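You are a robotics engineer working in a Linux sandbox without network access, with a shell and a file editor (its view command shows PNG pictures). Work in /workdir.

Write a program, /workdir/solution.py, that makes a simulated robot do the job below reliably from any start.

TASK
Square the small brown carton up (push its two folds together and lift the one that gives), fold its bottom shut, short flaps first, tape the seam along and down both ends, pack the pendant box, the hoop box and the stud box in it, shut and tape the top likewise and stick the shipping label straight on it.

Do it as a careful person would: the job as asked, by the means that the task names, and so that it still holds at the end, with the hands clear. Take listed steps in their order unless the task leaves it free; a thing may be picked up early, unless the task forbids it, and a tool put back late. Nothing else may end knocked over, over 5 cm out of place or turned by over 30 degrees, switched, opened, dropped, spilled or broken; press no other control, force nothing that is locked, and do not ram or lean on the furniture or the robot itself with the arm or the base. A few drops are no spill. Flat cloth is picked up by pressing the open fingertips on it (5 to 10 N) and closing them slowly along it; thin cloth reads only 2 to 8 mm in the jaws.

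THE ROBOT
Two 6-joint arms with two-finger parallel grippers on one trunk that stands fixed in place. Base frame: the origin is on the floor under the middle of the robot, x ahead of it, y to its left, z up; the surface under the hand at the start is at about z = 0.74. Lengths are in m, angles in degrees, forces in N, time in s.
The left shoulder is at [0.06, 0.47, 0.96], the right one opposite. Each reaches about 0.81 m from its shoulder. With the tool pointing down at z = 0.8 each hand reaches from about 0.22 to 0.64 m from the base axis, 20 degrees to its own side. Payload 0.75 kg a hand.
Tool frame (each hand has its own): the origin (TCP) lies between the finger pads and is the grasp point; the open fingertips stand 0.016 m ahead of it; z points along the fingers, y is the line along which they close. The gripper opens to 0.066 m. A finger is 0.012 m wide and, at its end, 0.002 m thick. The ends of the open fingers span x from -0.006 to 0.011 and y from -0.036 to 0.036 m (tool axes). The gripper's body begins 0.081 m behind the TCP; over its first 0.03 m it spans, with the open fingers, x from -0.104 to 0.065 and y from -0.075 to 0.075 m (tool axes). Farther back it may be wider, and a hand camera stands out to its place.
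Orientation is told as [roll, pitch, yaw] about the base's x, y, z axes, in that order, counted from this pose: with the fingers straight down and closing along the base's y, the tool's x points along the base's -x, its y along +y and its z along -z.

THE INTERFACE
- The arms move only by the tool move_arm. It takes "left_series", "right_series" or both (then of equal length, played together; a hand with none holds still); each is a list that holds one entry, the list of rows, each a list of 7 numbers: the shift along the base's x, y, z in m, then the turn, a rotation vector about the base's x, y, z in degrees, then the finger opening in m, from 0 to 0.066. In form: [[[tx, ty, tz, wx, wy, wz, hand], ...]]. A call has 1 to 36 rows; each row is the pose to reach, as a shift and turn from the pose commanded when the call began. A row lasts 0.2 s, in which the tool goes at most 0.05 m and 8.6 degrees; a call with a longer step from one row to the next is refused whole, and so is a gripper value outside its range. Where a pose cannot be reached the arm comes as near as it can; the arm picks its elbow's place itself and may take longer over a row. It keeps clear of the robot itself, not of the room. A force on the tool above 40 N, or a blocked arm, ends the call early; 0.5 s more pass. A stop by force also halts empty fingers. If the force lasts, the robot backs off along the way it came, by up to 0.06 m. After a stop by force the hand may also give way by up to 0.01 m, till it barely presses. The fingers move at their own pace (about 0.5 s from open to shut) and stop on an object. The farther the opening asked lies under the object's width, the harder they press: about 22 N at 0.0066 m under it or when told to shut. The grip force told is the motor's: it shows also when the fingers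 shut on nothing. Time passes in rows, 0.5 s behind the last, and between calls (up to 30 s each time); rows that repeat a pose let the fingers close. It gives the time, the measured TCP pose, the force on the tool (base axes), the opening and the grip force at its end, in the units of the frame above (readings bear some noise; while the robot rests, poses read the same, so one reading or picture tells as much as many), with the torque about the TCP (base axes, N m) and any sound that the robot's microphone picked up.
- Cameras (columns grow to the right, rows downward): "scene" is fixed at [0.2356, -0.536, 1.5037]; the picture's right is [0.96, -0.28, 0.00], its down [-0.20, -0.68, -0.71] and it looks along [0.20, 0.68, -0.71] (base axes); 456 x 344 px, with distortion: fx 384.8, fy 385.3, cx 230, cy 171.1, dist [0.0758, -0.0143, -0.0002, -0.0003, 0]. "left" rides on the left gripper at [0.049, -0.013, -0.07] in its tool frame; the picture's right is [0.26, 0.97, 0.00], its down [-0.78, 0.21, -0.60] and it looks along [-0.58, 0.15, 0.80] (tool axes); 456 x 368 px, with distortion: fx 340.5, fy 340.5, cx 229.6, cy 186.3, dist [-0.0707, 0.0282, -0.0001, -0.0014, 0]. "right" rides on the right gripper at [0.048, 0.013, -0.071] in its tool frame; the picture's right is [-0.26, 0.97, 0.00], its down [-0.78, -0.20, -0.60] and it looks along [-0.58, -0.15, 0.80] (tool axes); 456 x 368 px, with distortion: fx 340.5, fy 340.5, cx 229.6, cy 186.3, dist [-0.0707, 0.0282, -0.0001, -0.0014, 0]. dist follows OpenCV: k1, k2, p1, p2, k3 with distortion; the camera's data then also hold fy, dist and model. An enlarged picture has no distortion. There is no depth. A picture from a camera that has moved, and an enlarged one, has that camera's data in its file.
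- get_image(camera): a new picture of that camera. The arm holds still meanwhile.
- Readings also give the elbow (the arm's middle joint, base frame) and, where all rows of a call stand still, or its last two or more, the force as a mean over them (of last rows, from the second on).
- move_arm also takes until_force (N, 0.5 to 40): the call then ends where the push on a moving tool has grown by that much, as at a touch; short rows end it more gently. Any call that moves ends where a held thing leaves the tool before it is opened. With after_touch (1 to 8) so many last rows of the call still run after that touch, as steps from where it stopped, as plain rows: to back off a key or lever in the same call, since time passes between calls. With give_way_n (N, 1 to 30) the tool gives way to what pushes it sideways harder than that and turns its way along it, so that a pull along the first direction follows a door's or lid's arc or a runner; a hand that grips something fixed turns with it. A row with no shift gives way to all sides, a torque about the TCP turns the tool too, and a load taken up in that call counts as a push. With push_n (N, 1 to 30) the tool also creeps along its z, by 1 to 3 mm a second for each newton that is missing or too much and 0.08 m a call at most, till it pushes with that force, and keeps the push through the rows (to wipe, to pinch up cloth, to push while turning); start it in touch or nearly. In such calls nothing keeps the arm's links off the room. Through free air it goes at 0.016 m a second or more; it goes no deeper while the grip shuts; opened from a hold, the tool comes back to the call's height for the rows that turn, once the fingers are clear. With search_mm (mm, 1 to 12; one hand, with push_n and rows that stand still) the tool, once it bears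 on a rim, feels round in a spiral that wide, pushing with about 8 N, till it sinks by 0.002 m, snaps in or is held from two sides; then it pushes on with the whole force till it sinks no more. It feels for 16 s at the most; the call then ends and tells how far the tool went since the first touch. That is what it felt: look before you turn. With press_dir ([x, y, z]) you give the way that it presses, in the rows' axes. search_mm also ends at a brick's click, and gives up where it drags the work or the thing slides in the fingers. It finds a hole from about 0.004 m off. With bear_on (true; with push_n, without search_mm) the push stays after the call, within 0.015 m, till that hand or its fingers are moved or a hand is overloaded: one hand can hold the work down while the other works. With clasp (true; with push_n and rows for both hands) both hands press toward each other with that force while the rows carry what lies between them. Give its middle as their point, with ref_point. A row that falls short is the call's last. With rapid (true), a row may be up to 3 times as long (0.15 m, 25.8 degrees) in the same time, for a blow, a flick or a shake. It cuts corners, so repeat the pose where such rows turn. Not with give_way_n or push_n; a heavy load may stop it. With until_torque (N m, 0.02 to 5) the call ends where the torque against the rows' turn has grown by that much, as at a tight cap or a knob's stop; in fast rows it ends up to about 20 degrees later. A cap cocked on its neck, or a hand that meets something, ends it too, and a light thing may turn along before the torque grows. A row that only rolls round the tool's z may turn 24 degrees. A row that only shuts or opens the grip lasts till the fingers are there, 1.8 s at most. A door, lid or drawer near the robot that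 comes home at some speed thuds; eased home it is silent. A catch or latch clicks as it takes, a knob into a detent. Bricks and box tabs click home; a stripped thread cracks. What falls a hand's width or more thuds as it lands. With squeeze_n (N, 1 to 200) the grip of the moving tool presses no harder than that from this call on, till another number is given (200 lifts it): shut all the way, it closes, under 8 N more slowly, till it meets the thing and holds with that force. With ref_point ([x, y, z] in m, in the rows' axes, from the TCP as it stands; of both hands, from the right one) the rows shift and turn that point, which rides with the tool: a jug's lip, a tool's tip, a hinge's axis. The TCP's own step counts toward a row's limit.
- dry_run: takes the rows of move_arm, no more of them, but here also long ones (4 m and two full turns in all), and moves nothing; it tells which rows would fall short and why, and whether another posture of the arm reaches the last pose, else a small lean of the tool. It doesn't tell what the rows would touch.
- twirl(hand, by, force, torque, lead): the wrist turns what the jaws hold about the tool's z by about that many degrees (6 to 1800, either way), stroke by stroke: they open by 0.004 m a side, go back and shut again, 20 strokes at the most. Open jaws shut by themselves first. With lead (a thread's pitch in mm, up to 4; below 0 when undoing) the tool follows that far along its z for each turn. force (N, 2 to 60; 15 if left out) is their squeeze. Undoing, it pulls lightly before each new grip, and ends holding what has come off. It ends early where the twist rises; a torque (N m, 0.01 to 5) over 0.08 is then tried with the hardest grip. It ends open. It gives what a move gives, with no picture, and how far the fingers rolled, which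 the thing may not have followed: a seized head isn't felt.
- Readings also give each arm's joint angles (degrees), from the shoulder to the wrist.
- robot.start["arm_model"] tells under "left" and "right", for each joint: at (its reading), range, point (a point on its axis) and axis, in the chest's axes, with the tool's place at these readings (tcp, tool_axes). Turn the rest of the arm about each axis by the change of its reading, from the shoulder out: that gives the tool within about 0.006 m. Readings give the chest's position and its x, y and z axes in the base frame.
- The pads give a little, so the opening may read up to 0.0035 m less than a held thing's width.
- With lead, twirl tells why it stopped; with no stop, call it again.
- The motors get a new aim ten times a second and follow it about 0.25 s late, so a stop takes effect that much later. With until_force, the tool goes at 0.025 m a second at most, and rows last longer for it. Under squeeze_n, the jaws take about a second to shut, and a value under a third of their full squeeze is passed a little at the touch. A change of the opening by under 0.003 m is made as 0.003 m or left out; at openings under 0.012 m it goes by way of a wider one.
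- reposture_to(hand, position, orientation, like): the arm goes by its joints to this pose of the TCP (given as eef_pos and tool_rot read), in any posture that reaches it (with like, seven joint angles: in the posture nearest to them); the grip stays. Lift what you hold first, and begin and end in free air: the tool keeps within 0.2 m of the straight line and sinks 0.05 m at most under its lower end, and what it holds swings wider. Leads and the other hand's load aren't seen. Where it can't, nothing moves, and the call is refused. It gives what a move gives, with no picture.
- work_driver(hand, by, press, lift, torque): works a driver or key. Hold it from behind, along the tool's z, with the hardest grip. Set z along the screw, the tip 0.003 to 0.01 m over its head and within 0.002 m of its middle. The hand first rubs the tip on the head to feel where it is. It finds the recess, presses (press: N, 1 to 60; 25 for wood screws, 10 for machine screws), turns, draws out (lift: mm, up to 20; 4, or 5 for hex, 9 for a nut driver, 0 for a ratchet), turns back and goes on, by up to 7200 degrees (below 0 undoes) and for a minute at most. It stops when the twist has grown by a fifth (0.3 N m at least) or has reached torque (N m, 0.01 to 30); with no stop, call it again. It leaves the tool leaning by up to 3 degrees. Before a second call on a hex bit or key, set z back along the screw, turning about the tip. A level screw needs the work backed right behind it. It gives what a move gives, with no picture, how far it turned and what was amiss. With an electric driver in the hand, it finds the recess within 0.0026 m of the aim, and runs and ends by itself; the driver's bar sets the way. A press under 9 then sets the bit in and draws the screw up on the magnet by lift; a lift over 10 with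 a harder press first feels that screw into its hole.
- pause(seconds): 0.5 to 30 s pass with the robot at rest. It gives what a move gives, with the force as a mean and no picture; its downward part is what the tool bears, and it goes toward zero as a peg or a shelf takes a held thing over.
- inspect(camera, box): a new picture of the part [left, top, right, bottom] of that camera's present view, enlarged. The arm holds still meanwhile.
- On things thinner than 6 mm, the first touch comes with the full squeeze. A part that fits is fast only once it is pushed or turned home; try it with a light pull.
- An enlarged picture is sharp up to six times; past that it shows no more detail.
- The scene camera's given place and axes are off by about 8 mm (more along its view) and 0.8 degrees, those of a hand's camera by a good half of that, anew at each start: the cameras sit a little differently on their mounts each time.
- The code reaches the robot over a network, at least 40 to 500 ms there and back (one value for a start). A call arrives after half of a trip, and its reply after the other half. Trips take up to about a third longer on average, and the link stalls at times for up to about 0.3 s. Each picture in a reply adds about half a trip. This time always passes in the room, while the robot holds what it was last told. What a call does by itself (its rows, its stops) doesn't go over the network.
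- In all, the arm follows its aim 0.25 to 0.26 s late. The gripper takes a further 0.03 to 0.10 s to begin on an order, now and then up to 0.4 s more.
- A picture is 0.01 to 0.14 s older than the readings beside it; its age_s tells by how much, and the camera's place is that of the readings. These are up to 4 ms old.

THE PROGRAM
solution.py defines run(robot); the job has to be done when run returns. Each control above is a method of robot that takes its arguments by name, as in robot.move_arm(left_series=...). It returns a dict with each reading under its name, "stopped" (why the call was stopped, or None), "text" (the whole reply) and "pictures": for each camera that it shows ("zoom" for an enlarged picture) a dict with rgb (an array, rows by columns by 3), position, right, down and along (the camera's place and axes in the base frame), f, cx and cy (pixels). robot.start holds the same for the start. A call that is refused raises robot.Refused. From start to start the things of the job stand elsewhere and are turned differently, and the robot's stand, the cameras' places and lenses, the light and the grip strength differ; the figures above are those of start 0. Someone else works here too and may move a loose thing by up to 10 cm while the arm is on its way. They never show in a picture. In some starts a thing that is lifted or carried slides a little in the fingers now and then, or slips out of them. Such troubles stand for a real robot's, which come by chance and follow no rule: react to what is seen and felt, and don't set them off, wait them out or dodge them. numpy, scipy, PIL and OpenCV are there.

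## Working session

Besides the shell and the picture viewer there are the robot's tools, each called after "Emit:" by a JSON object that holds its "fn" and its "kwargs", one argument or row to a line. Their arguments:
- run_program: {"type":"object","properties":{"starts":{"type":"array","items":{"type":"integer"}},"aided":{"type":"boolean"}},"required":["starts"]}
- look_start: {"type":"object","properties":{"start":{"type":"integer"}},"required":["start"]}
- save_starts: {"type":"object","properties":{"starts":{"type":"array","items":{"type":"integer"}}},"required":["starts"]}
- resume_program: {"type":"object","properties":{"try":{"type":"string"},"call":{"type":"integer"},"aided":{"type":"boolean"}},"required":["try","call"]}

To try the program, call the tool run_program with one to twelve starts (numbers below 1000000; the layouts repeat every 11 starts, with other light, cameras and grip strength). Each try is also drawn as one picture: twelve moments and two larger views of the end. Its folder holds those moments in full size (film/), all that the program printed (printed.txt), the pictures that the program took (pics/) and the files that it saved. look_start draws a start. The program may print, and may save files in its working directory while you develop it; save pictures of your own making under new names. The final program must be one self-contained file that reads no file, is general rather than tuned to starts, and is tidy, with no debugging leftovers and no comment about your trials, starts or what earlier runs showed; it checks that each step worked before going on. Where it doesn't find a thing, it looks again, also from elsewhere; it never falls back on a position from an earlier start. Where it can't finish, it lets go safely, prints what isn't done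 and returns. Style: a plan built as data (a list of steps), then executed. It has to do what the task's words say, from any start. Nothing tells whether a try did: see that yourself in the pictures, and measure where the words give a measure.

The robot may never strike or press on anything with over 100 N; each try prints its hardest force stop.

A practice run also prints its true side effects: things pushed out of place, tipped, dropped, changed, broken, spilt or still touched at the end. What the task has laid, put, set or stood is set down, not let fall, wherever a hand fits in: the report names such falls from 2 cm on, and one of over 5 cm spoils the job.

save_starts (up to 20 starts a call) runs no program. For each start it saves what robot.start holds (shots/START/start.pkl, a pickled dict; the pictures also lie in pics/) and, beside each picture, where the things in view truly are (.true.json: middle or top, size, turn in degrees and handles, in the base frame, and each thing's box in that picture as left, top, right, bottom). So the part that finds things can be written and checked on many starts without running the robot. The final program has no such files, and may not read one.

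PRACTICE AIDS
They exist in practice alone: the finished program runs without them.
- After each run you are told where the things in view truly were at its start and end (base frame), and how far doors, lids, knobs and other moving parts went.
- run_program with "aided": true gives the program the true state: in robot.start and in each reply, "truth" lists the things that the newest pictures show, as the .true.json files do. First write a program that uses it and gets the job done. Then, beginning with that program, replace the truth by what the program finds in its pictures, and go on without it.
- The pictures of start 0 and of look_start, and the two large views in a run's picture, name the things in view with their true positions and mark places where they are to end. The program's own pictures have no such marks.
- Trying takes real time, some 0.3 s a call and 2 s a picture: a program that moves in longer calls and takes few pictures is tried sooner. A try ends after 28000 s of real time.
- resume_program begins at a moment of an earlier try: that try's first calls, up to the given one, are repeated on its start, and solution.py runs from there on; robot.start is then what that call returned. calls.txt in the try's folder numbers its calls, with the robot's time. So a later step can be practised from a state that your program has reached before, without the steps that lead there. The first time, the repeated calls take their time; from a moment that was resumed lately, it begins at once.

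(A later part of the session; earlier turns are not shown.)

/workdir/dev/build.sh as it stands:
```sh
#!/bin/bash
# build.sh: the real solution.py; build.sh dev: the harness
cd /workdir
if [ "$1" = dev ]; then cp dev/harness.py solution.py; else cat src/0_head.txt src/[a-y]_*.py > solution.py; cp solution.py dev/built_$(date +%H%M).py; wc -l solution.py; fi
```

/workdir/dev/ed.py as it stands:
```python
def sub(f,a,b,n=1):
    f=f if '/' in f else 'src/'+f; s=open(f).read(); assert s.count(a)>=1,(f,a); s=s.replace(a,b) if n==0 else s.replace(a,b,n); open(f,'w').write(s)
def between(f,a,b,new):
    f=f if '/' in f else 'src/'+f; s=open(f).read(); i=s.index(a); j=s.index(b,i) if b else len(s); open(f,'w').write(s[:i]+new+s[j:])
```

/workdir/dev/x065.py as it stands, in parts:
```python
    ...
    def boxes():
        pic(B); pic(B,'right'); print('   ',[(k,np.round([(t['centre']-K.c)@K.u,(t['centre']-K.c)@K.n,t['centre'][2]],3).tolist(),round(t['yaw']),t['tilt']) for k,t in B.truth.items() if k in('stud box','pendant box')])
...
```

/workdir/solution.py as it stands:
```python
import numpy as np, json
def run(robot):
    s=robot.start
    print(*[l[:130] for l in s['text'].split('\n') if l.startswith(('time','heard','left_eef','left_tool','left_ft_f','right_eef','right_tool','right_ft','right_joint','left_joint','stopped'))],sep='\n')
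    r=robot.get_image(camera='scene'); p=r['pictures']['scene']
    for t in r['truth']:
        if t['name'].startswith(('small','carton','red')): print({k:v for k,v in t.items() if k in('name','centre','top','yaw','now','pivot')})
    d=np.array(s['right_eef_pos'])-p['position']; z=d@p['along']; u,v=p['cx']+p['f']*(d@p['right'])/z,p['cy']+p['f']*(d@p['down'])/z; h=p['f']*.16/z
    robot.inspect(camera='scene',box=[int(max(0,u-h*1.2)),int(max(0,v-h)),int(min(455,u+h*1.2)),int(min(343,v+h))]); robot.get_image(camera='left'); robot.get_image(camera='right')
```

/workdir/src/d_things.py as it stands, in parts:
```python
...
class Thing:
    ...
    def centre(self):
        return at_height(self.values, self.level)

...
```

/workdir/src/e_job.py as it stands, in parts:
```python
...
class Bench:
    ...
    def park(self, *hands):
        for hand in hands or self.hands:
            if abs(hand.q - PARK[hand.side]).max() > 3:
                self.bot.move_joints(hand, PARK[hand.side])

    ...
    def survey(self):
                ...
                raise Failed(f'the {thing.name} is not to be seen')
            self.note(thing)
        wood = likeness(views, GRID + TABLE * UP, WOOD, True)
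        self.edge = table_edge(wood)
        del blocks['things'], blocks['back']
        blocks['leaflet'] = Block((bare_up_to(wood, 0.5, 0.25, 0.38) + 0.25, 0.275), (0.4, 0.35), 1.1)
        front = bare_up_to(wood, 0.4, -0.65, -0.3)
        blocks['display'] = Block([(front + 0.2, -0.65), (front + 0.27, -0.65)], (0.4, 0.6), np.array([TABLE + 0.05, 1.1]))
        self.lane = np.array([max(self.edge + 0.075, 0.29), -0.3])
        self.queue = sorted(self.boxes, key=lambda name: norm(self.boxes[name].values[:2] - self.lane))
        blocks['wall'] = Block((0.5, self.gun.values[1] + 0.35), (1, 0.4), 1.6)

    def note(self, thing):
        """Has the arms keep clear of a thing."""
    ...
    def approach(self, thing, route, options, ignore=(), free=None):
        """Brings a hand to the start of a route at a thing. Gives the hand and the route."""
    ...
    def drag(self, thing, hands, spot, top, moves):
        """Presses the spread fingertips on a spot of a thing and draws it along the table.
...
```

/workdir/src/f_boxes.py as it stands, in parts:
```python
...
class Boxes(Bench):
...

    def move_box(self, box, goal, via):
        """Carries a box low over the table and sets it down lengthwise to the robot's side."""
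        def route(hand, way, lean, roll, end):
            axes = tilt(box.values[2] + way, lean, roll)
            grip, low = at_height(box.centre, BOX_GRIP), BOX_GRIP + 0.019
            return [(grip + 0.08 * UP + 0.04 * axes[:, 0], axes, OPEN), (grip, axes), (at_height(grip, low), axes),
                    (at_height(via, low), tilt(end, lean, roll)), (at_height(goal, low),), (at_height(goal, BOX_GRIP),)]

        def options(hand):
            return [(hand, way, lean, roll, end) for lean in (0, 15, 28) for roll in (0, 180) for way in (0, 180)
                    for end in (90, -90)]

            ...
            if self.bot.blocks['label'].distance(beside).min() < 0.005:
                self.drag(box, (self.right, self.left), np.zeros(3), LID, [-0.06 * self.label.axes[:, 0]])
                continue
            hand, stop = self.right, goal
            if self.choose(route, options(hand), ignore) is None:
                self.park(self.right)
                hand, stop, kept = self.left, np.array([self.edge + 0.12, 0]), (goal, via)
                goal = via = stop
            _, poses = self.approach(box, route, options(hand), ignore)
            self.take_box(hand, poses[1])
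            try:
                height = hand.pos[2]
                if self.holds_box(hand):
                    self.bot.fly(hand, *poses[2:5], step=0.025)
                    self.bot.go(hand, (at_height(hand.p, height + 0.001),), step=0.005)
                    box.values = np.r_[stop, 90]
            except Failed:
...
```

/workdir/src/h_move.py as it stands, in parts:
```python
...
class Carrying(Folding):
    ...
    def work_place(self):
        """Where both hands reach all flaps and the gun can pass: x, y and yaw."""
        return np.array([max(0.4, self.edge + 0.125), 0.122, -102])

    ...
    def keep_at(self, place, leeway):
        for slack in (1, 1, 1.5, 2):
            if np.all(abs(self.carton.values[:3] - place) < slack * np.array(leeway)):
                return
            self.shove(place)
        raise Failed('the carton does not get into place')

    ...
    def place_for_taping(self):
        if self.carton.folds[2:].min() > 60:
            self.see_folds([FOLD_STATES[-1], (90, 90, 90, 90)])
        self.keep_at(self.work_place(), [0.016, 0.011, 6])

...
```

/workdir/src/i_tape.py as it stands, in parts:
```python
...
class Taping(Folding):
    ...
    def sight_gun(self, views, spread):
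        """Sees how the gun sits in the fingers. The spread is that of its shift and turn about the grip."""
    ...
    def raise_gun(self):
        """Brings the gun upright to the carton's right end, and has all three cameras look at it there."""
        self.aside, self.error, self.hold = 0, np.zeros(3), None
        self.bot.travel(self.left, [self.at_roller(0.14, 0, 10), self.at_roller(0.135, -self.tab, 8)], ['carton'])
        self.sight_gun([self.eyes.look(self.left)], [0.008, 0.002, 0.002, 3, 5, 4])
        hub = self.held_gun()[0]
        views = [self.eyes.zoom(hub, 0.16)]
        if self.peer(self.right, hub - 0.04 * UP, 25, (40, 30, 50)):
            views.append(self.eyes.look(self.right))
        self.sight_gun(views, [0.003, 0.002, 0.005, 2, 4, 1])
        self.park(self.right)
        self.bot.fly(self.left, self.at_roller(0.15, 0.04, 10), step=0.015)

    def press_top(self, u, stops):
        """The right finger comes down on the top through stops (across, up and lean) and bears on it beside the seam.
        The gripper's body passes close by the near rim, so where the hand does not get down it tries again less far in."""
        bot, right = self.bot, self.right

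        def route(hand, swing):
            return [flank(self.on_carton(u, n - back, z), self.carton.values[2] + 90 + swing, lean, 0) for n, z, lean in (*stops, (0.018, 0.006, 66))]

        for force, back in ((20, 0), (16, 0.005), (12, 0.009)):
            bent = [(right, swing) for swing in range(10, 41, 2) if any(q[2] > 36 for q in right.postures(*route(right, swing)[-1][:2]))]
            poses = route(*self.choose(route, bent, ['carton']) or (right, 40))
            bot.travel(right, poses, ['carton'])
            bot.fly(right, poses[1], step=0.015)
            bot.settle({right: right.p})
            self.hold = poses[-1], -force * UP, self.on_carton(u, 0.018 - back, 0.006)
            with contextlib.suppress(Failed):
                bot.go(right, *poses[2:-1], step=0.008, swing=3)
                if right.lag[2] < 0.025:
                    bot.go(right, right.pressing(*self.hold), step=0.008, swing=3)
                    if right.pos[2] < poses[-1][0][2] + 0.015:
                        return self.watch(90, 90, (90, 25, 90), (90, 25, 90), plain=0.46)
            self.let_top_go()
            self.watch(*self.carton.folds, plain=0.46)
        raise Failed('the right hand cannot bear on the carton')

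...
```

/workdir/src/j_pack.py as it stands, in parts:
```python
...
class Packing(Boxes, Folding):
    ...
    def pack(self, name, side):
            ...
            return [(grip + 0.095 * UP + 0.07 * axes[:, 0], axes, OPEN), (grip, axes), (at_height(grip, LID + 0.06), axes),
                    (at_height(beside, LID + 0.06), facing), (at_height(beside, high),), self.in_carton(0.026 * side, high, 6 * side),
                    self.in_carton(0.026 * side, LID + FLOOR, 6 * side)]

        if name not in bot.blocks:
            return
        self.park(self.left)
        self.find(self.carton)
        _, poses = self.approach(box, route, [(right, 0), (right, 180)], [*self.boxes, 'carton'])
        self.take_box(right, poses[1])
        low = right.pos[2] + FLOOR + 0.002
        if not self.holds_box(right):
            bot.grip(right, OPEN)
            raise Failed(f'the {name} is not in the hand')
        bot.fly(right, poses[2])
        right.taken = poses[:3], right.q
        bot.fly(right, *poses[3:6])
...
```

```bash
cd /workdir && python3 - <<'EOF'
exec(open('dev/ed.py').read())
sub('h_move.py','self.keep_at(self.work_place(), [0.016, 0.011, 6])','self.keep_at(self.work_place() + [0, -0.003, 1.5], [0.016, 0.009, 4.5])')
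sub('i_tape.py','''        self.sight_gun(views, [0.003, 0.002, 0.005, 2, 4, 1])''','''        self.sight_gun([view for view in views if view], [0.003, 0.002, 0.005, 2, 4, 1])''')
sub('e_job.py','max(self.edge + 0.075, 0.29), -0.3]','max(self.edge + 0.075, 0.315), -0.3]')
sub('f_boxes.py','''    def move_box(self, box, goal, via):''','''    def approach_box(self, box, route, options, ignore):
        """Brings a hand to a box. One that it does not get at is first drawn out into the open."""
        for _ in range(2):
            with contextlib.suppress(Failed):
                return self.approach(box, route, options, ignore)
            way = np.array([self.lane[0], max(box.values[1], -0.6), LID]) - box.centre
            self.drag(box, (self.right, self.left), np.zeros(3), LID, [way.clip(-0.07, 0.07)])
        return self.approach(box, route, options, ignore)

    def move_box(self, box, goal, via):''')
sub('f_boxes.py','_, poses = self.approach(box, route, options(hand), ignore)','_, poses = self.approach_box(box, route, options(hand), ignore)')
sub('j_pack.py','_, poses = self.approach(box, route,','_, poses = self.approach_box(box, route,')
EOF
grep -n "def fit" -A32 src/c_fit.py; cat src/g_erect.py
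```

```text
105:def fit(views, shape, values, spread, masked=True, reaches=(0.008, 0.006, 0.004, 0.003, 0.002, 0.002)):
106-    """Draws the shape's edges onto those of the pictures. The values keep within about their spread of the first."""
107-    first = values = np.array(values, float)
108-    free = np.diag(spread)[np.flatnonzero(spread)]
109-    for reach in reaches:
110-        solids, moved = shape(values), np.array([corners_of(shape(values + step / 100)) for step in free])
111-        matrix, pull = np.eye(len(free)), free @ (first - values) / (free ** 2).sum(1)
112-        for view in views:
113-            edges, pixels, across, off, plain = trace(view, solids, reach, masked)
114-            size = view.pixel_size(edges.points(corners_of(solids)))
115-            slope = np.array([((view.project(edges.points(c)) - pixels) * across).sum(1) * size * 100 for c in moved])
116-            weight = plain ** 2 / (1 + (2.5 * off / reach) ** 2) / 0.003 ** 2
117-            matrix, pull = matrix + slope * weight @ slope.T, pull + slope * weight @ off
118-        values = values + np.linalg.solve(matrix, pull) @ free
119-    return values
120-
121-
122-def agreement(views, solids, masked=True, only=None, reach=0.0015):
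123-    """The share of the solids' visible edges that the pictures show."""
124-    plain = np.concatenate([trace(view, solids, reach, masked, only)[4] for view in views])
125-    return plain.sum() / (len(plain) + 5)
126-
127-
128-def sweep(views, shape, values, reach, turns, step, masked=True, count=3):
129-    """Tries a shape, whose first values are x, y and yaw, all over a patch of the table. Gives the best places."""
130-    line = np.arange(-reach, reach + 1e-6, step)
131-    shifts = np.array([(x, y, 0) for x in line for y in line], np.float32)
132-    scores = np.zeros((len(turns), len(shifts)))
133-    for view in views:
134-        width = 2 * int(0.6 * step / view.pixel_size(at_height(values, TABLE)) + 0.5) + 1
135-        maps = np.array([cv2.dilate(np.tanh(contrast(view.slopes, toward(a)[:2]).clip(0) / 1.5) * ~(masked & view.arms),
136-                                    np.ones((width, width))) for a in range(0, 180, 15)])
137-        maps = maps - 0.8 * np.array([cv2.blur(m, (5 * width, 5 * width)) for m in maps])


# ---------------------------------------------------------------- squaring the carton up

NEAR_SPOT, FAR_SPOT = 0.03 * X, 0.2 * X     # where the flat carton is pressed to slide it, and to swing it round
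TWIST = 2.4                                 # the fingertips turn it by so many radians for each metre that it slides


class Erecting(Bench):
    @property
    def squared(self):
        return self.blank.values[3] > 72

    def slide_route(self, spot, start, goal):
        """Places (x, y and yaw) by way of which a spot of the flat carton slides, so that it passes the other things.
        The carton tends to trail behind that spot."""
        outline = np.array([(x, y, 0) for x in np.linspace(-0.104, 0.254, 10) for y in np.linspace(-0.122, 0.122, 7)]) - spot
        lever = spot[0] - HALF_WIDE
        blocks = [block for name, block in self.bot.blocks.items() if name not in ('table', 'stand', 'carton')]

        def score(corners):
            path, legs = np.linspace(corners[:-1], corners[1:], 6)[1:].reshape(-1, 3), np.diff(corners, axis=0)
            points = np.array([at_height(place, TABLE) + outline @ spin(place[2]).T for place in path])
            room = np.min([block.distance(points) for block in blocks], (0, 2))
            yaws = corners[1:, 2] - legs[:, 2] / 2
            trailing = (legs[:, 1] * cos(yaws) - legs[:, 0] * sin(yaws)) * lever / (lever ** 2 + 0.113 ** 2)
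            amiss = np.r_[0.012 - room, self.edge + 0.06 - points[..., 0].mean(1), 0.275 - path[:, 0],
                          norm(path[:, :2] - self.left.shoulder[:2]) - 0.58,
                          abs(np.radians(legs[:, 2]) - trailing) / TWIST - norm(legs[:, :2])]
            return -amiss.clip(0).sum() - norm(legs * [1, 1, 0.002]).sum() / 20

        chance, best = np.random.default_rng(0), np.linspace(start, goal, 5)
        result = score(best)
        for _ in range(1200):
            trial = best.copy()
            trial[chance.integers(1, 4)] += chance.normal(0, 1, 3) * [0.03, 0.03, 8] * chance.choice([0.2, 1, 2])
            result, best = max((result, best), (score(trial), trial), key=lambda pair: pair[0])
        return best[1:]

    def slide_blank(self):
        """Draws the flat carton to where both hands reach its folds."""
        blank = self.blank
        place = np.array([min(np.clip(self.edge + 0.115, 0.31, 0.35), self.label.tip[0] - 0.135), 0.01, -90])
        for slack in (1, 1, 1.2, 1.4, 1.6, 2):
            askew = wrap(blank.values[2] - place[2])
            spot = NEAR_SPOT if abs(askew) < 50 else FAR_SPOT
            start = np.r_[(blank.centre + blank.axes @ spot)[:2], place[2] + askew]
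            if self.squared or np.all(abs(start - place) < slack * np.array([0.012, 0.02, 5])):
                return
            self.drag(blank, [self.left], spot, TABLE + 0.01, self.slide_route(spot, start, place) - start)
            self.peer(self.left, blank.centre + 0.05 * blank.axes[:, 0])
            self.find(blank)
        raise Failed('the flat carton does not slide into place')

    def touch_table(self, hand, tip, axes):
        poses = [by_tip(at_height(tip, TABLE + z), axes, 0) for z in (0.08, 0.03, 0.014)]
        self.bot.travel(hand, poses, ['table', 'carton'])
        self.bot.fly(hand, poses[1])
        self.bot.go(hand, poses[2], step=0.008)
        if not self.bot.touch(hand, -UP, 0.036):
            raise Failed(f'the {hand.side} hand does not feel the table')

    def feel(self, hand, direction, height):
        """Steps along at one height till the hand is held back."""
        for _ in range(14):
            self.bot.shift(hand, 0.005 * direction + 0.7 * (height - hand.pos[2]) * UP)
            if -hand.lag @ direction > 0.005:
                return
        raise Failed('the folds of the carton are not where they were seen')

    def lift_fold(self):
        """Pushes the folds together and lifts the right one, which gives."""
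        bot, left, right, blank = self.bot, self.left, self.right, self.blank
        yaw, u = blank.values[2], blank.axes[:, 0]
        if self.squared:
            return
        self.touch_table(left, blank.centre - 0.12 * u, tilt(yaw, 19, 180))
        if blank.values[3] > 14:
            return
        self.touch_table(right, blank.centre + 0.27 * u, tilt(yaw + 180, 15))
        height = right.pos[2] + 0.005
        bot.go(right, (at_height(right.p, height),))
        self.feel(right, -u, height)
        hinge = right.pos + TIP * right.R[:, 2] - 0.015 * u - arc(2, u, 2 * HALF_WIDE)

        def at(rise):
            ease = np.clip((rise - 35) / 30, 0, 1) * (0.009 * u - 0.003 * UP)
            return by_tip(hinge + arc(rise, u, 2 * HALF_WIDE) + ease, tilt(yaw + 180, 15 + rise / 4))

        bot.go(right, *map(at, (10, 20, 30, 40, 50, 60, 70, 77)), step=0.01)
        bot.go(right, *map(at, range(70, 29, -10)), step=0.02)
        bot.fly(right, (right.p + 0.07 * u + 0.02 * UP,))
        blank.values = np.r_[blank.values[:2] - 0.015 * u[:2], yaw, 30]
        self.find(blank, ())
        if blank.values[3] < 14:
            raise Failed('the fold of the carton has not risen')

    def overbend(self):
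        """Takes the raised fold between the spread fingers and bends it well past square, since it springs back."""
        bot, left, right, blank = self.bot, self.left, self.right, self.blank
        yaw, u = blank.values[2], blank.axes[:, 0]

        def at(rise, up=0.0, lean=20.0):
            axes = tilt(yaw + 180, lean, 90)
            front = axes[:, 1] * -np.sign(axes[:, 1] @ u)
            return by_tip(hinge + arc(rise, u, 2 * HALF_WIDE) + up * UP - OPEN / 2 * front, axes, OPEN)

        if self.squared:
            return
        hinge, first = blank.hinge - 0.03 * u + 0.006 * UP, max(18, blank.values[3] - 16)
        start = at(first)
        above = start[0] + 0.03 * u + 0.07 * UP, *start[1:]
        if norm(right.p - above[0]) > 0.15:
            bot.travel(right, [above, start, at(90), at(143)], ['carton', 'table'])
        bot.fly(right, above, (start[0] + 0.04 * UP,))
        bot.go(right, start, step=0.012)
        self.feel(right, -u, start[0][2])
        hinge = hinge + right.p - start[0]
        bot.go(right, *[at(max(rise, first), 0.002) for rise in range(26, 51, 8)], step=0.01)
        heel = left.p + left.R @ [-0.006, 0, TIP]
        bot.go(left, *[by_tip(heel + 0.006 * axes[:, 0], axes) for axes in (tilt(yaw, lean, 180) for lean in (25, 31, 37))], swing=3)
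        bot.go(right, at(60, 0.001), at(70, 0, 18), at(80, -0.001, 15), at(87, -0.003, 12), at(90, -0.006, 12), step=0.01)
        bot.shift(left, 0.012 * UP - 0.02 * u, step=0.01)
        bot.fly(left, (left.p - 0.1 * u + 0.04 * UP,), (left.p - 0.15 * u + 0.15 * UP,))
        bot.go(right, *[at(rise, np.interp(rise, [100, 120], [-0.007, 0]), np.interp(rise, [90, 110, 143], [12, 10, 22]))
                        for rise in (100, 110, 120, 130, 137, 143)], step=0.01)
        bot.go(right, *[at(rise, 0.004, 16) for rise in range(132, 91, -10)], step=0.01)
        bot.fly(right, (right.p + 0.04 * u + 0.06 * UP,), (right.p + 0.2 * u + 0.08 * UP,))
        blank.values = np.r_[blank.values[:3], 86]
        self.note(blank)
        self.find(blank)
        if not self.squared:
            raise Failed('the carton has sprung back')

    def see_blank(self):
        self.park()
        self.find(self.blank)
```

```bash
cd /workdir && sed -n '60,200p' dev/aid.py; cat dev/x.py dev/harness.py; ls runs | tail -30 | tr '\n' ' '; grep -h "== 2[35] " runs/130_*/log.txt
```

```text
def flat(v): return {k:(x.side if k=='hand' and x else x) for k,x in v.__dict__.items() if k not in('tones','slopes','hues')}
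def watch(cls):
    inner=cls.update
    def update(th,views,*a,**k):
        before=dict(th.__dict__); t=time.process_time(); ok=inner(th,views,*a,**k)
        try: tv=true_values(th)
        except Exception: tv=None
        Dev.finds+=1
        if Dev.keep and len(views)<10: pickle.dump(dict(cls=type(th).__name__,before=before,views=[flat(v) for v in views],true=tv,found=th.values),open(f'find_{Dev.finds:03d}.pkl','wb'))
        if len(views)<10:
            e='' if tv is None else np.round(np.nan_to_num(np.r_[(th.values-tv)[:2]*1000,wrap((th.values-tv)[2:])])).astype(int).tolist()
            print(f"  f{Dev.finds} {th.name[:6]} {''.join(v.hand.side[0] if v.hand else 's' for v in views)} q{th.quality:.2f}{'' if ok else ' NOT FOUND'}",th.values[:2],np.round(th.values[2:]).astype(int).tolist(),'err',e,f'{time.process_time()-t:.0f}s')
        if type(th).__name__ in Dev.use_truth and tv is not None: th.values=np.where(np.isnan(tv),th.values,tv); return True
        return ok
    cls.update=update
if 'FAKE' not in globals():
    watch(Thing); Label.update=(lambda u:lambda th,*a,**k:(u(th,*a,**k),len(a[0])<10 and Dev.truth and print('   refined',(th.values-true_values(th))*[1000,1000,1]))[0])(Label.update); _rf=Carton.read_fold
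    def rf(th,v,k,*a):
        _rf(th,v,k,*a)
        try: print(f'  fold {k}: {th.folds[k]:.0f} true {true_values(th)[4+k]:.0f}')
        except Exception: print(f'  fold {k}: {th.folds[k]:.0f}')
    Carton.read_fold=rf
_play=Bot.play
def play_(s,tracks,*a,**o):
    ok=_play(s,tracks,*a,**o)
    st=[f for f in traceback.extract_stack() if '/src/' in f.filename]; names={f.name for f in st}
    if names&set(Dev.verbose) and not names&{"touch","feel","settle","travel"} and 'FAKE' not in globals():
        f=[f for f in st if '/a_' not in f.filename][-1]; C(f'{Dev.n} {f.name[:6]}:{f.lineno} '+' '.join(map(Dev.tell,tracks))+' |')
    return ok
Bot.play=play_
_hop=Bot.hop; _mj=Bot.move_joints
def mj(s,h,goal):
    n=Dev.n; t=time.process_time(); q=h.q; _mj(s,h,goal)
    if time.process_time()-t>0.3 and 'plan' in Dev.show: print('   plan',[f.name for f in traceback.extract_stack() if '/src/' in f.filename][:2],h.side,q.round(),goal.round(),Dev.n-n,'hops %.1fs'%(time.process_time()-t))
Bot.move_joints=mj
def after(cls,name):
    inner=getattr(cls,name)
    def f(s,h,*a,**k):
        n=Dev.n; r=inner(s,h,*a,**k)
        if {f.name for f in traceback.extract_stack()}&set(Dev.verbose): C(f'{Dev.n} {name}({Dev.n-n}) {h} |')
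        return r
    setattr(cls,name,f)
after(Bot,'touch'); after(Job,'feel'); after(Bot,'settle')
_pl=View.place
def pl(v,e):
    if not any(v is w for w in Dev.views): Dev.views=Dev.views[-3:]+[v]
    return _pl(v,e)
View.place=pl; Dev.views=[]
def draw(views,solids,name):
    out=[]
    for v in views:
        im=cv2.resize(v.rgb,None,fx=1.5,fy=1.5,interpolation=cv2.INTER_CUBIC)
        for p in v.project(Edges(solids,v.eye,0.003).points(corners_of(solids))): cv2.circle(im,tuple(((p+.5)*1.5-.5).clip(-999,9999).round().astype(int)),1,(0,255,255),-1)
        out.append(cv2.copyMakeBorder(im,0,560-im.shape[0],0,0,0))
    cv2.imwrite(f'{name}_{Dev.n}.png',np.hstack(out)[...,::-1]); pickle.dump([flat(v) for v in views],open(f'{name}_{Dev.n}.pkl','wb'))
def G_(tag=''):
    """prints where the roller truly is"""
    if 'FAKE' in globals() or not Dev.truth: return
    J=Dev.job; hub,A=J.held_gun(); t=T_('red tape gun'); c=t['centre']; h=t['handles'][0]
    def res(x):
        R=turn(x)@A
        return np.r_[(c+R@[-0.0934,-0.017,0]-h)/0.0005,(np.degrees(np.arccos(R[2,2]))-t['tilt'])/0.4,wrap(heading(R[:,0])-t['yaw'])*np.hypot(R[0,0],R[1,0])/0.5,x/4]
    x=least_squares(res,np.zeros(3),loss='soft_l1').x; G=turn(x)@A; r=c+G@(ROLLER+[.0335,.01,0]); K=J.carton
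    print('  ',tag,'roller',np.round(1000*(r-K.centre-0.006*UP)@K.axes).astype(int),'err',np.round(1000*(hub+A@ROLLER-r)@K.axes).astype(int),(-x@K.axes).round().astype(int),'th %.0f'%atan(G[:,0]@K.axes[:,0],-G[2,0]),'axis u,z',np.degrees(G[:,2]@K.axes)[[0,2]].round().astype(int))
if hasattr(Job,'sight_gun'):
    _sg=Job.sight_gun
    def sg(s,v,sp):
        if 'FAKE' in globals(): return
        if len(v)>1 and not Dev.quiet:
            keep=s.gun_grip
            for w in v: _sg(s,[w],sp); G_('only %s'%('r' if w.hand else 's')); s.hold_gun(*keep)
        _sg(s,v,sp); draw(v,placed(GUN,*s.held_gun()),'gun'); G_('sight grip %s tau %.0f'%(s.gun_grip[0],atan(s.gun_grip[1][0,2],-s.gun_grip[1][2,2])))
    _tg=Job.take_gun
    def tg(s):
        _tg(s)
        if 'FAKE' not in globals() and not Dev.quiet: s.eyes.look(s.left); G_('taken, grip %.0f'%s.left.reading('grip_force'))
    Job.take_gun=tg; Job.sight_gun=sg; _roll=Job.roll
    def roll(s,*a):
        heard=_roll(s,*a)
        if Dev.quiet: hub,A=s.held_gun(); print('  ',Dev.n,np.round(a[-1],3),'F',s.left.force.round(),'est',np.round(1000*s.roller()).astype(int),'th %.0f'%atan(A[:,0]@s.carton.axes[:,0],-A[2,0]),'aside %.0f'%(1000*s.aside),repr(heard))
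        elif 'roll' in Dev.show and 'FAKE' not in globals(): Z(s.on_carton(a[-1][0]*.8,0,0.05),0.2); G_(f'{Dev.n} {np.round(a[-1],3)} F {s.left.force.round()}'); s.hold and print('      right',s.right)
        return heard
    Job.roll=roll
KEYS=('command','way','sag','w','p','R','q','offset','load','taken')
def freeze(x):
    if isinstance(x,(Thing,Block)): return ('obj',type(x).__name__,dict(x.__dict__))
    if isinstance(x,Hand): return ('hand',x.side)
    if isinstance(x,dict): return {k:freeze(v) for k,v in x.items()}
    if isinstance(x,tuple): return tuple(map(freeze,x))
    return x
def thaw(x,job):
    if isinstance(x,tuple) and x and isinstance(x[0],str) and x[0]=='obj': o=object.__new__(globals()[x[1]]); o.__dict__.update(x[2]); return o
    if isinstance(x,tuple) and x and isinstance(x[0],str) and x[0]=='hand': return getattr(job,x[1])
    if isinstance(x,dict): return {k:thaw(v,job) for k,v in x.items()}
    if isinstance(x,tuple): return tuple(thaw(v,job) for v in x)
    return x
def key(last): return '%.2f_%.4f_%.4f'%(last['time_s'],last['left_eef_pos'][0],last['right_eef_pos'][1])
def mark(job,k):
    pickle.dump(dict(k=k,dev={a:getattr(Dev,a) for a in('n','truth','gauge','finds')},errors=job.eyes.errors,blocks=freeze(B.blocks),job=freeze({a:v for a,v in job.__dict__.items() if a not in('bot','eyes','hands','left','right')}),**{h.side:{a:getattr(h,a) for a in KEYS} for h in B.hands}),open(f'mark_{k:02d}_{key(B.last)}.pkl','wb'))
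def restore(job,f):
    d=pickle.load(open(f,'rb')); d['dev']['n']+=Dev.n
    for a,v in d['dev'].items(): setattr(Dev,a,v)
    job.__dict__.update(thaw(d['job'],job)); job.bot.blocks=thaw(d['blocks'],job); job.eyes.errors=d['errors']; job.eyes.whole.place(d['errors'])
    for h in job.hands:
        h.__dict__.update(d[h.side])
        if not len(h.load): h.load=NOTHING
    for b in job.bot.blocks.values(): b.centre=np.atleast_2d(b.centre)[:,:2]; b.axes=b.axes[:2,:2]
    for n,b in job.boxes.items(): b.hue=BOX_HUES[n]
    job.left.taken=job.left.taken or (getattr(job,'gun_taken',None) if len(job.left.load) else None)
    return d['k']+1
def set_gauge(job):
    th=[*job.boxes.values(),job.label,job.gun,job.blank]; P=np.array([true_values(t) for t in th[:5]]); Q=np.array([t.values[:2] for t in th[:5]]); P=P[:,:2]
    a,b=P-P.mean(0),Q-Q.mean(0); ang=atan((a[:,0]*b[:,1]-a[:,1]*b[:,0]).sum(),(a*b).sum()); Dev.gauge=ang,np.r_[Q.mean(0)-spin(ang)[:2,:2]@P.mean(0),0]
    print('gauge %.1f'%ang,Dev.gauge[1],*[f'| {t.name[:4]} q{t.quality:.2f} {1000*norm((t.values-true_values(t))[:2]):.0f}mm {wrap((t.values-true_values(t))[2]):.0f}d' for t in th])
def run(robot):
    if 'FAKE' in globals(): return run_(robot)
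    out=sys.stdout; sys.stdout=open('log.txt','w',buffering=1)
    try: run_(robot)
    finally: sys.stdout=out; print(*[l[:200] for l in open('log.txt').read().split('\n') if l.startswith(('STOP','RETRY','END'))],sep='\n')
def run_(robot):
    job=Dev.job=Job(robot); first=0
    if robot.start['time_s']>0 and 'FAKE' not in globals():
        me=np.array([float(x) for x in key(robot.start).split('_')]); F=sorted(glob.glob('/workdir/runs/*/mark_[0-9]*.pkl'))[::-1]
        D=[abs((np.array([float(x) for x in f[:-4].split('_')[-3:]])-me)*[1,300,300]).sum() for f in F]
        print('resumed',F[int(np.argmin(D))][14:36],'%.2f'%min(D)); first=restore(job,F[int(np.argmin(D))]); first=FIRST or first
    k=first; tries={}
    while k<min(len(STEPS),UNTIL+1):
        try: getattr(job,STEPS[k][1])(*STEPS[k][2:])
        except Exception as e:
            st=STEPS[k][0]; tries[st]=tries.get(st,0)+1; end=not isinstance(e,Failed) or tries[st]>=Dev.attempts or 'FAKE' in globals()
            print('STOP' if end else 'RETRY',Dev.n,STEPS[k][1:],repr(e)[:130],*[f'{os.path.basename(f.filename)[0]}:{f.lineno}' for f in traceback.extract_tb(e.__traceback__)[1:] if '/src/' in f.filename]); C()
            if end: return
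            job.let_go()
            k=[s[0] for s in STEPS].index(st); continue
        if k==0:
            if Dev.truth: set_gauge(job)
            print('edge %.3f'%job.edge,'tip',job.label.tip[:2],'leaflet %.2f display %.2f'%(job.bot.blocks['leaflet'].centre[0,0]-.25,job.bot.blocks['display'].centre[0,0]-.2))
        mark(job,k)
        if STEPS[k][1] in('pack','stick_label') and 'FAKE' not in globals() and Dev.truth: C(); (B_ if STEPS[k][1]=='pack' else L_)()
        k+=1
UNTIL=99
import sys; sys.path.insert(0,'/workdir/dev')
exec(open('/workdir/dev/aid.py').read())
exec(open('/workdir/dev/x.py').read())
120_start1008 120_start1009 121_start1008 122_start1008 123_start1008 124_start1008 125_start1006 126_start1011 127_start1008 128_start1006 128_start1008 128_start1010 128_start1011 128_start62 128_start63 129_start1010 130_start1010 131_start1012 131_start1013 131_start1014 131_start1015 131_start1016 131_start1017 132_start1018 132_start1019 132_start1020 132_start1021 132_start1022 132_start1023 133_start1021 
```

```bash
cd /workdir && grep -n "STEPS" dev/aid.py | head -3; python3 dev/fake.py 0 1 2 3 4 5 6 7 8 9 10 2>&1 | cut -c1-220 | grep -v "^   ([a-z_]*,)" | tail -40
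```

```text
187:    while k<min(len(STEPS),UNTIL+1):
188:        try: getattr(job,STEPS[k][1])(*STEPS[k][2:])
   fold_near_flap {'fold_near_flap:120 arms 4-0': 5}
   start_tape {'roll:168 arms 17-7': 0, 'roll:168 arms 17-5': -13, 'roll:168 arms 15-7': -6}
STOP 1348 ('run_tape',) IndexError('list index out of range') i:230 i:133 a:318 a:284
   calls 284 rows 712 pics 63 20s
-- 4 edge 0.200 tip [0.542 0.067] leaflet 0.62 display 0.44
   fold_near_flap {'fold_near_flap:120 arms 4-0': 5}
   start_tape {'roll:168 arms 17-7': 0, 'roll:168 arms 17-5': -13, 'roll:168 arms 15-7': -6}
STOP 1706 ('run_tape',) IndexError('list index out of range') i:230 i:133 a:318 a:284
   calls 291 rows 710 pics 67 19s
-- 5 edge 0.180 tip [ 0.47  -0.053] leaflet 0.62 display 0.44
   fold_near_flap {'fold_near_flap:120 arms 4-0': 5}
   start_tape {'roll:168 arms 17-7': 0, 'roll:168 arms 17-5': -13, 'roll:168 arms 15-7': -6}
STOP 2053 ('run_tape',) IndexError('list index out of range') i:230 i:133 a:318 a:284
   calls 281 rows 705 pics 66 19s
-- 6 edge 0.265 tip [ 0.58  -0.067] leaflet 0.62 display 0.51
   fold_near_flap {'fold_near_flap:120 arms 4-0': 5}
   start_tape {'roll:168 arms 17-7': 0, 'roll:168 arms 17-5': -13, 'roll:168 arms 15-7': -6}
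STOP 2391 ('run_tape',) IndexError('list index out of range') i:230 i:133 a:318 a:284
   calls 275 rows 687 pics 63 17s
-- 7 edge 0.200 tip [ 0.527 -0.06 ] leaflet 0.62 display 0.44
   stand_up {'both:35 l tape gun': 3}
   fold_near_flap {'fold_near_flap:120 arms 4-0': 5}
   start_tape {'roll:168 arms 17-7': 0, 'roll:168 arms 17-5': -13, 'roll:168 arms 15-7': -6}
STOP 2745 ('run_tape',) IndexError('list index out of range') i:230 i:133 a:318 a:284
   calls 289 rows 711 pics 65 19s
-- 8 edge 0.200 tip [0.543 0.041] leaflet 0.62 display 0.44
   fold_near_flap {'fold_near_flap:120 arms 4-0': 5}
   start_tape {'roll:168 arms 17-7': 0, 'roll:168 arms 17-5': -13, 'roll:168 arms 15-7': -6}
STOP 3100 ('run_tape',) IndexError('list index out of range') i:230 i:133 a:318 a:284
   calls 289 rows 717 pics 66 18s
-- 9 edge 0.225 tip [0.613 0.081] leaflet 0.62 display 0.47
   fold_near_flap {'fold_near_flap:120 arms 4-0': 5}
   start_tape {'roll:168 arms 17-7': 0, 'roll:168 arms 17-5': -13, 'roll:168 arms 15-7': -6}
STOP 3434 ('run_tape',) IndexError('list index out of range') i:230 i:133 a:318 a:284
   calls 274 rows 678 pics 60 18s
-- 10 edge 0.165 tip [0.52  0.001] leaflet 0.59 display 0.44
   fold_near_flap {'fold_near_flap:120 arms 4-0': 5}
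   start_tape {'roll:168 arms 17-7': 0, 'roll:168 arms 17-5': -13, 'roll:168 arms 15-7': -6}
STOP 3776 ('run_tape',) IndexError('list index out of range') i:230 i:133 a:318 a:284
   calls 278 rows 708 pics 64 21s
```

```bash
cd /workdir && python3 - <<'EOF'
exec(open('dev/ed.py').read())
sub('i_tape.py','bot.go(right, *poses[2:-1], step=0.008, swing=3)','bot.go(right, *poses[2:], step=0.008, swing=3)')
EOF
for k in 0 2 5 9 10; do python3 dev/fake.py $k 2>&1 | cut -c1-200 > /tmp/fk$k.txt & done; wait; cat /tmp/fk{0,2,5,9,10}.txt; grep -rn "^STEPS" dev/*.py src/*.py | head
```

```text
-- 0 edge 0.245 tip [ 0.487 -0.066] leaflet 0.62 display 0.49
   fold_near_flap {'fold_near_flap:120 arms 4-0': 5}
   start_tape {'roll:168 arms 17-7': 0, 'roll:168 arms 17-5': -13, 'roll:168 arms 15-7': -5}
   run_tape {'let_top_go:158 arms 17-5': -10}
   fold_near_flap {'fold_near_flap:120 arms 9-0': 4, 'fold_near_flap:120 arms 4-0': 3}
   hold_top {'press_top:135 r table': 1}
   start_tape {'start_tape:203 r table': 1, 'roll:168 r table': 1, 'roll:168 arms 17-7': 4, 'roll:168 arms 17-5': -8}
   run_tape {'let_top_go:158 arms 17-5': -13, 'let_top_go:158 arms 17-3': 1, 'let_top_go:158 r stand': -10, 'roll:168 r stand': -8, 'press_top:128 r stand': -5, 'press_top:135 r table': 3}
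   end_tape {'roll:168 r table': 3, 'end_tape:248 r table': 3, 'let_top_go:158 r stand': -17}
END t 0
   calls 619 rows 1753 pics 112 106s
-- 2 edge 0.290 tip [ 0.578 -0.075] leaflet 0.62 display 0.53
   stand_up {'both:35 l tape gun': 3}
   fold_near_flap {'fold_near_flap:120 arms 9-0': 4, 'fold_near_flap:120 arms 4-0': 5}
   start_tape {'roll:168 arms 14-7': 5, 'roll:168 arms 17-7': 1, 'roll:168 arms 17-5': -15}
   run_tape {'let_top_go:158 arms 17-5': -11, 'let_top_go:158 arms 17-3': 4}
   turn_over {'go:40 l tape gun': 3, 'both:35 l tape gun': -10}
   place_for_folding {'both:35 l tape gun': 2}
   fold_near_flap {'fold_near_flap:120 r stand': 0, 'fold_near_flap:120 arms 9-0': 5, 'fold_near_flap:120 arms 4-0': -1}
   hold_top {'press_top:135 r table': 0}
   start_tape {'start_tape:203 r table': 0, 'roll:168 r table': 0, 'roll:168 arms 17-7': 4, 'roll:168 arms 17-5': -11}
   run_tape {'let_top_go:158 arms 17-5': -15, 'let_top_go:158 arms 17-3': 0, 'let_top_go:158 r stand': -3, 'roll:168 r stand': -3, 'press_top:135 r table': 3}
   end_tape {'roll:168 r table': 3, 'end_tape:248 r table': 3, 'let_top_go:158 r stand': -9}
END t 0
   calls 630 rows 1783 pics 113 138s
-- 5 edge 0.180 tip [ 0.47  -0.053] leaflet 0.62 display 0.44
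   fold_near_flap {'fold_near_flap:120 arms 4-0': 5}
   start_tape {'roll:168 arms 17-7': 0, 'roll:168 arms 17-5': -13, 'roll:168 arms 15-7': -5}
   run_tape {'let_top_go:158 arms 17-5': -9}
   turn_over {'go:40 l tape gun': 0, 'both:35 l tape gun': -8}
   place_for_packing {'both:35 l tape gun': 2}
   place_for_folding {'both:35 l tape gun': 2}
   fold_near_flap {'fold_near_flap:120 arms 9-0': 4, 'fold_near_flap:120 arms 4-0': 3}
   hold_top {'press_top:135 r table': 1}
   start_tape {'start_tape:203 r table': 1, 'roll:168 r table': 1, 'roll:168 arms 17-7': 4, 'roll:168 arms 17-5': -8}
   run_tape {'let_top_go:158 arms 17-5': -13, 'let_top_go:158 arms 17-3': 1, 'let_top_go:158 r stand': -10, 'roll:168 r stand': -8, 'press_top:128 r stand': -5, 'press_top:135 r table': 3}
   end_tape {'roll:168 r table': 3, 'end_tape:248 r table': 3, 'let_top_go:158 r stand': -17}
END t 0
   calls 644 rows 1787 pics 117 120s
-- 9 edge 0.225 tip [0.613 0.081] leaflet 0.62 display 0.47
   fold_near_flap {'fold_near_flap:120 arms 4-0': 5}
   start_tape {'roll:168 arms 17-7': 0, 'roll:168 arms 17-5': -13, 'roll:168 arms 15-7': -5}
   run_tape {'let_top_go:158 arms 17-5': -9}
   fold_near_flap {'fold_near_flap:120 arms 9-0': 4, 'fold_near_flap:120 arms 4-0': 3}
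   hold_top {'press_top:135 r table': 1}
   start_tape {'start_tape:203 r table': 1, 'roll:168 r table': 1, 'roll:168 arms 17-7': 4, 'roll:168 arms 17-5': -8}
   run_tape {'let_top_go:158 arms 17-5': -13, 'let_top_go:158 arms 17-3': 1, 'let_top_go:158 r stand': -10, 'roll:168 r stand': -8, 'press_top:128 r stand': -5, 'press_top:135 r table': 3}
   end_tape {'roll:168 r table': 3, 'end_tape:248 r table': 3, 'let_top_go:158 r stand': -17}
   lay_label {'go:197 l leaflet': 0}
END t 0
   calls 655 rows 1811 pics 116 113s
-- 10 edge 0.165 tip [0.52  0.001] leaflet 0.59 display 0.44
   fold_near_flap {'fold_near_flap:120 arms 4-0': 5}
   start_tape {'roll:168 arms 17-7': 0, 'roll:168 arms 17-5': -13, 'roll:168 arms 15-7': -5}
   run_tape {'let_top_go:158 arms 17-5': -10}
   turn_over {'go:40 l tape gun': 0, 'both:35 l tape gun': 3}
   place_for_packing {'both:35 l tape gun': 1}
   fold_near_flap {'fold_near_flap:120 arms 9-0': 4, 'fold_near_flap:120 arms 4-0': 3}
   hold_top {'press_top:135 r table': 1}
   start_tape {'start_tape:203 r table': 1, 'roll:168 r table': 1, 'roll:168 arms 17-7': 4, 'roll:168 arms 17-5': -8}
   run_tape {'let_top_go:158 arms 17-5': -13, 'let_top_go:158 arms 17-3': 1, 'let_top_go:158 r stand': -10, 'roll:168 r stand': -8, 'press_top:128 r stand': -5, 'press_top:135 r table': 3}
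   end_tape {'roll:168 r table': 3, 'end_tape:248 r table': 3, 'let_top_go:158 r stand': -17}
   place_for_label {'both:35 l tape gun': 2, 'both:35 l table': 2}
END t 0
   calls 658 rows 1831 pics 119 122s
dev/aid.py:202:STEPS=[(n,*s) for n,(w,ss) in enumerate(PLAN) for s in ss]; Dev.attempts=3
```

```bash
cd /workdir && cat > dev/x.py <<'EOF'
UNTIL=99
Dev.verbose=('press_top',)
_pt=Job.place_for_taping; Dev.odd=0
def pt(s):
    Dev.odd+=1
    if Dev.odd==1: s.keep_at(np.array([0.405,0.137,-108]),[0.01,0.004,2]); return C('odd place')
    _pt(s)
Job.place_for_taping=pt
_to=Job.turn_over
def to(s):
    _to(s); s.park()
    for name,goal in zip(s.queue,([max(0.225,s.edge+.03),-0.66],[max(0.22,s.edge+.03),-0.5],[s.bot.blocks['display'].centre[0,0]-.2-0.045,-0.38])):
        b=s.boxes[name]; keep=b.values
        try: s.drag(b,[s.right],np.zeros(3),LID,[np.r_[goal-b.values[:2],0]])
        except Failed as e: print('STOP-ish',name,e)
        b.values=keep; s.note(b)
    s.park()
Job.turn_over=to
EOF
dev/build.sh dev
```

```text
(no output)
```

Emit:
{"fn": "run_program", "kwargs": {
  "starts": [1021,1022,1010],
  "aided": true
}}

```text
start 1021: the program ran to its end; ended at 1605 s after 1160 calls; force stops 0; side effects: none; picture: runs/134_start1021/film.png
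truly, at the start (base frame, m): pendant box middle [0.392, 0.043, 0.757], turned -158.0 degrees; small brown carton inside top [0.349, 0.346, 0.819], turned -92.0 degrees; hoop box middle [0.362, -0.093, 0.757], turned 152.0 degrees; stud box middle [0.539, -0.011, 0.757], turned 48.0 degrees; shipping label middle [0.658, 0.084, 0.815], turned -90.0 degrees; small brown carton right bottom flap middle [0.304, 0.172, 0.744], turned to -0.0 degrees (shut 90.0, open 0.0); small brown carton back bottom flap middle [0.301, 0.197, 0.751], turned to 0.0 degrees (shut 90.0, open 0.0); small brown carton right wall middle [0.384, 0.169, 0.744], turned to 2.0 degrees (shut 90.0, open 0.0); small brown carton back wall middle [0.385, 0.195, 0.751], turned to 178.0 degrees (shut 90.0, open 0.0); small brown carton left wall middle [0.389, 0.37, 0.748], turned to 2.0 degrees (shut 90.0, open 0.0); small brown carton left top flap middle [0.469, 0.368, 0.748], turned to 0.0 degrees (shut 90.0, open 0.0); small brown carton left bottom flap middle [0.31, 0.372, 0.748], turned to 0.0 degrees (shut 90.0, open 0.0); small brown carton front top flap middle [0.473, 0.342, 0.742], turned to -0.0 degrees (shut 90.0, open 0.0); small brown carton front bottom flap middle [0.305, 0.347, 0.742], turned to -0.0 degrees (shut 90.0, open 0.0); small brown carton back top flap middle [0.469, 0.193, 0.751], turned to 0.0 degrees (shut 90.0, open 0.0); black fan pendant middle [0.555, -0.215, 0.77], turned -90.0 degrees
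truly, at the end (base frame, m): shipping label middle [0.289, 0.116, 0.835], turned 179.0 degrees; small brown carton left wall middle [0.328, 0.215, 0.787], turned to 89.6 degrees (shut 90.0, open 0.0); small brown carton left top flap middle [0.328, 0.177, 0.829], turned to 89.8 degrees (shut 90.0, open 0.0); red tape gun middle [0.467, 0.605, 0.769], turned 3.0 degrees; small brown carton back top flap middle [0.289, 0.113, 0.833], turned to 90.1 degrees (shut 90.0, open 0.0); small brown carton front top flap middle [0.366, 0.113, 0.833], turned to 90.1 degrees (shut 90.0, open 0.0); small brown carton back wall middle [0.25, 0.114, 0.787], turned to 90.4 degrees (shut 90.0, open 0.0)
truly, parts that move: small brown carton right bottom flap turns from 90 (shut) to 0 (open) degrees: -0 at the start, -0 to 95.2 on the way, 89.7 at the end; small brown carton back bottom flap turns from 90 (shut) to 0 (open) degrees: 0 at the start, 0 to 90.3 on the way, 90 at the end; small brown carton right wall turns from 90 (shut) to 0 (open) degrees: 2 at the start, 2 to 135 on the way, 89.6 at the end; small brown carton back wall turns from 90 (shut) to 0 (open) degrees: 178 at the start, 45 to 178 on the way, 90.4 at the end; small brown carton left wall turns from 90 (shut) to 0 (open) degrees: 2 at the start, 2 to 135 on the way, 89.6 at the end; small brown carton left top flap turns from 90 (shut) to 0 (open) degrees: 0 at the start, 0 to 93.7 on the way, 89.8 at the end; small brown carton left bottom flap turns from 90 (shut) to 0 (open) degrees: 0 at the start, 0 to 95.2 on the way, 89.7 at the end; small brown carton front top flap turns from 90 (shut) to 0 (open) degrees: -0 at the start, -0.6 to 90.3 on the way, 90.1 at the end
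RETRY 464 ('start_tape',) Failed('the tape does not stick to the wall') i:205 i:199
END t 1605

start 1022: the program ran to its end; ended at 1903 s after 1137 calls; force stops 0; side effects: none; picture: runs/134_start1022/film.png
truly, at the start (base frame, m): pendant box middle [0.347, 0.066, 0.757], turned 19.0 degrees; small brown carton inside top [0.286, 0.181, 0.819], turned 8.0 degrees; hoop box middle [0.242, -0.11, 0.757], turned -96.0 degrees; stud box middle [0.395, -0.042, 0.757], turned -25.0 degrees; shipping label middle [0.57, -0.018, 0.815], turned -106.0 degrees; small brown carton back top flap middle [0.416, 0.324, 0.751], turned to 0.0 degrees (shut 90.0, open 0.0); small brown carton back wall middle [0.428, 0.241, 0.751], turned to 178.0 degrees (shut 90.0, open 0.0); leaflet middle [0.687, 0.31, 0.873], turned -95.0 degrees; red tape gun middle [0.354, 0.504, 0.769], turned 10.0 degrees; small brown carton back bottom flap middle [0.44, 0.159, 0.751], turned to 0.0 degrees (shut 90.0, open 0.0); small brown carton front top flap middle [0.268, 0.303, 0.742], turned to -0.0 degrees (shut 90.0, open 0.0); small brown carton left top flap middle [0.244, 0.295, 0.748], turned to 0.0 degrees (shut 90.0, open 0.0); black fan pendant middle [0.455, -0.315, 0.77], turned -90.0 degrees; small brown carton left wall middle [0.255, 0.216, 0.748], turned to 2.0 degrees (shut 90.0, open 0.0); small brown carton front bottom flap middle [0.292, 0.137, 0.742], turned to -0.0 degrees (shut 90.0, open 0.0); small brown carton left bottom flap middle [0.266, 0.137, 0.748], turned to 0.0 degrees (shut 90.0, open 0.0)
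truly, at the end (base frame, m): small brown carton middle [0.449, -0.124, 0.787], turned -91.0 degrees; shipping label middle [0.331, -0.122, 0.835], turned 178.0 degrees; red tape gun middle [0.359, 0.507, 0.769], turned 16.0 degrees; hook bar middle [0.447, -0.52, 0.748], turned -92.0 degrees
truly, parts that move: small brown carton back top flap turns from 90 (shut) to 0 (open) degrees: 0 at the start, -1.3 to 90.3 on the way, 90.1 at the end; small brown carton back wall turns from 90 (shut) to 0 (open) degrees: 178 at the start, 45 to 178 on the way, 90.2 at the end; small brown carton back bottom flap turns from 90 (shut) to 0 (open) degrees: 0 at the start, 0 to 90.3 on the way, 90 at the end; small brown carton front top flap turns from 90 (shut) to 0 (open) degrees: -0 at the start, -1.1 to 90.3 on the way, 90 at the end; small brown carton left top flap turns from 90 (shut) to 0 (open) degrees: 0 at the start, 0 to 94 on the way, 89.8 at the end; small brown carton left wall turns from 90 (shut) to 0 (open) degrees: 2 at the start, 2 to 135 on the way, 89.8 at the end; small brown carton front bottom flap turns from 90 (shut) to 0 (open) degrees: -0 at the start, -0 to 90.3 on the way, 90 at the end; small brown carton left bottom flap turns from 90 (shut) to 0 (open) degrees: 0 at the start, 0 to 95.8 on the way, 89.7 at the end
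<string>:37: UserWarning: Optimal rotation is not uniquely or poorly defined for the given sets of vectors.
RETRY 448 ('start_tape',) Failed('the tape does not stick to the wall') i:205 i:199
STOP-ish stud box a hand falls short of its aim
END t 1902

start 1010: the program ran to its end; ended at 1696 s after 1013 calls; force stops 0; side effects: none; picture: runs/134_start1010/film.png
truly, at the start (base frame, m): pendant box middle [0.392, 0.043, 0.757], turned -158.0 degrees; small brown carton inside top [0.349, 0.346, 0.819], turned -92.0 degrees; hoop box middle [0.363, -0.093, 0.757], turned 152.0 degrees; stud box middle [0.539, -0.011, 0.757], turned 48.0 degrees; shipping label middle [0.658, 0.084, 0.815], turned -90.0 degrees; small brown carton left wall middle [0.389, 0.37, 0.748], turned to 2.0 degrees (shut 90.0, open 0.0); small brown carton left bottom flap middle [0.309, 0.372, 0.748], turned to 0.0 degrees (shut 90.0, open 0.0); small brown carton left top flap middle [0.469, 0.368, 0.748], turned to 0.0 degrees (shut 90.0, open 0.0); small brown carton front bottom flap middle [0.305, 0.347, 0.742], turned to -0.0 degrees (shut 90.0, open 0.0); small brown carton front top flap middle [0.472, 0.342, 0.742], turned to -0.0 degrees (shut 90.0, open 0.0); red tape gun middle [0.454, 0.604, 0.769], turned 10.0 degrees; small brown carton right wall middle [0.384, 0.17, 0.744], turned to 2.0 degrees (shut 90.0, open 0.0); small brown carton back wall middle [0.385, 0.195, 0.751], turned to 178.0 degrees (shut 90.0, open 0.0); small brown carton back bottom flap middle [0.301, 0.197, 0.751], turned to 0.0 degrees (shut 90.0, open 0.0); small brown carton right top flap middle [0.464, 0.168, 0.744], turned to -0.0 degrees (shut 90.0, open 0.0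); small brown carton back top flap middle [0.468, 0.193, 0.751], turned to 0.0 degrees (shut 90.0, open 0.0)
truly, at the end (base frame, m): small brown carton middle [0.406, -0.03, 0.787], turned -90.0 degrees; shipping label middle [0.291, -0.03, 0.835], turned 178.0 degrees; red tape gun middle [0.467, 0.599, 0.769], turned 4.0 degrees
truly, parts that move: small brown carton left wall turns from 90 (shut) to 0 (open) degrees: 2 at the start, 2 to 135 on the way, 89.9 at the end; small brown carton left bottom flap turns from 90 (shut) to 0 (open) degrees: 0 at the start, 0 to 95.2 on the way, 89.7 at the end; small brown carton left top flap turns from 90 (shut) to 0 (open) degrees: 0 at the start, 0 to 92.2 on the way, 89.9 at the end; small brown carton front bottom flap turns from 90 (shut) to 0 (open) degrees: -0 at the start, -0 to 90.3 on the way, 90 at the end; small brown carton front top flap turns from 90 (shut) to 0 (open) degrees: -0 at the start, -2 to 90.3 on the way, 90.1 at the end; small brown carton right wall turns from 90 (shut) to 0 (open) degrees: 2 at the start, 2 to 135 on the way, 89.9 at the end; small brown carton back wall turns from 90 (shut) to 0 (open) degrees: 178 at the start, 45 to 178 on the way, 90.1 at the end; small brown carton back bottom flap turns from 90 (shut) to 0 (open) degrees: 0 at the start, 0 to 90.3 on the way, 90 at the end
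END t 1696
```

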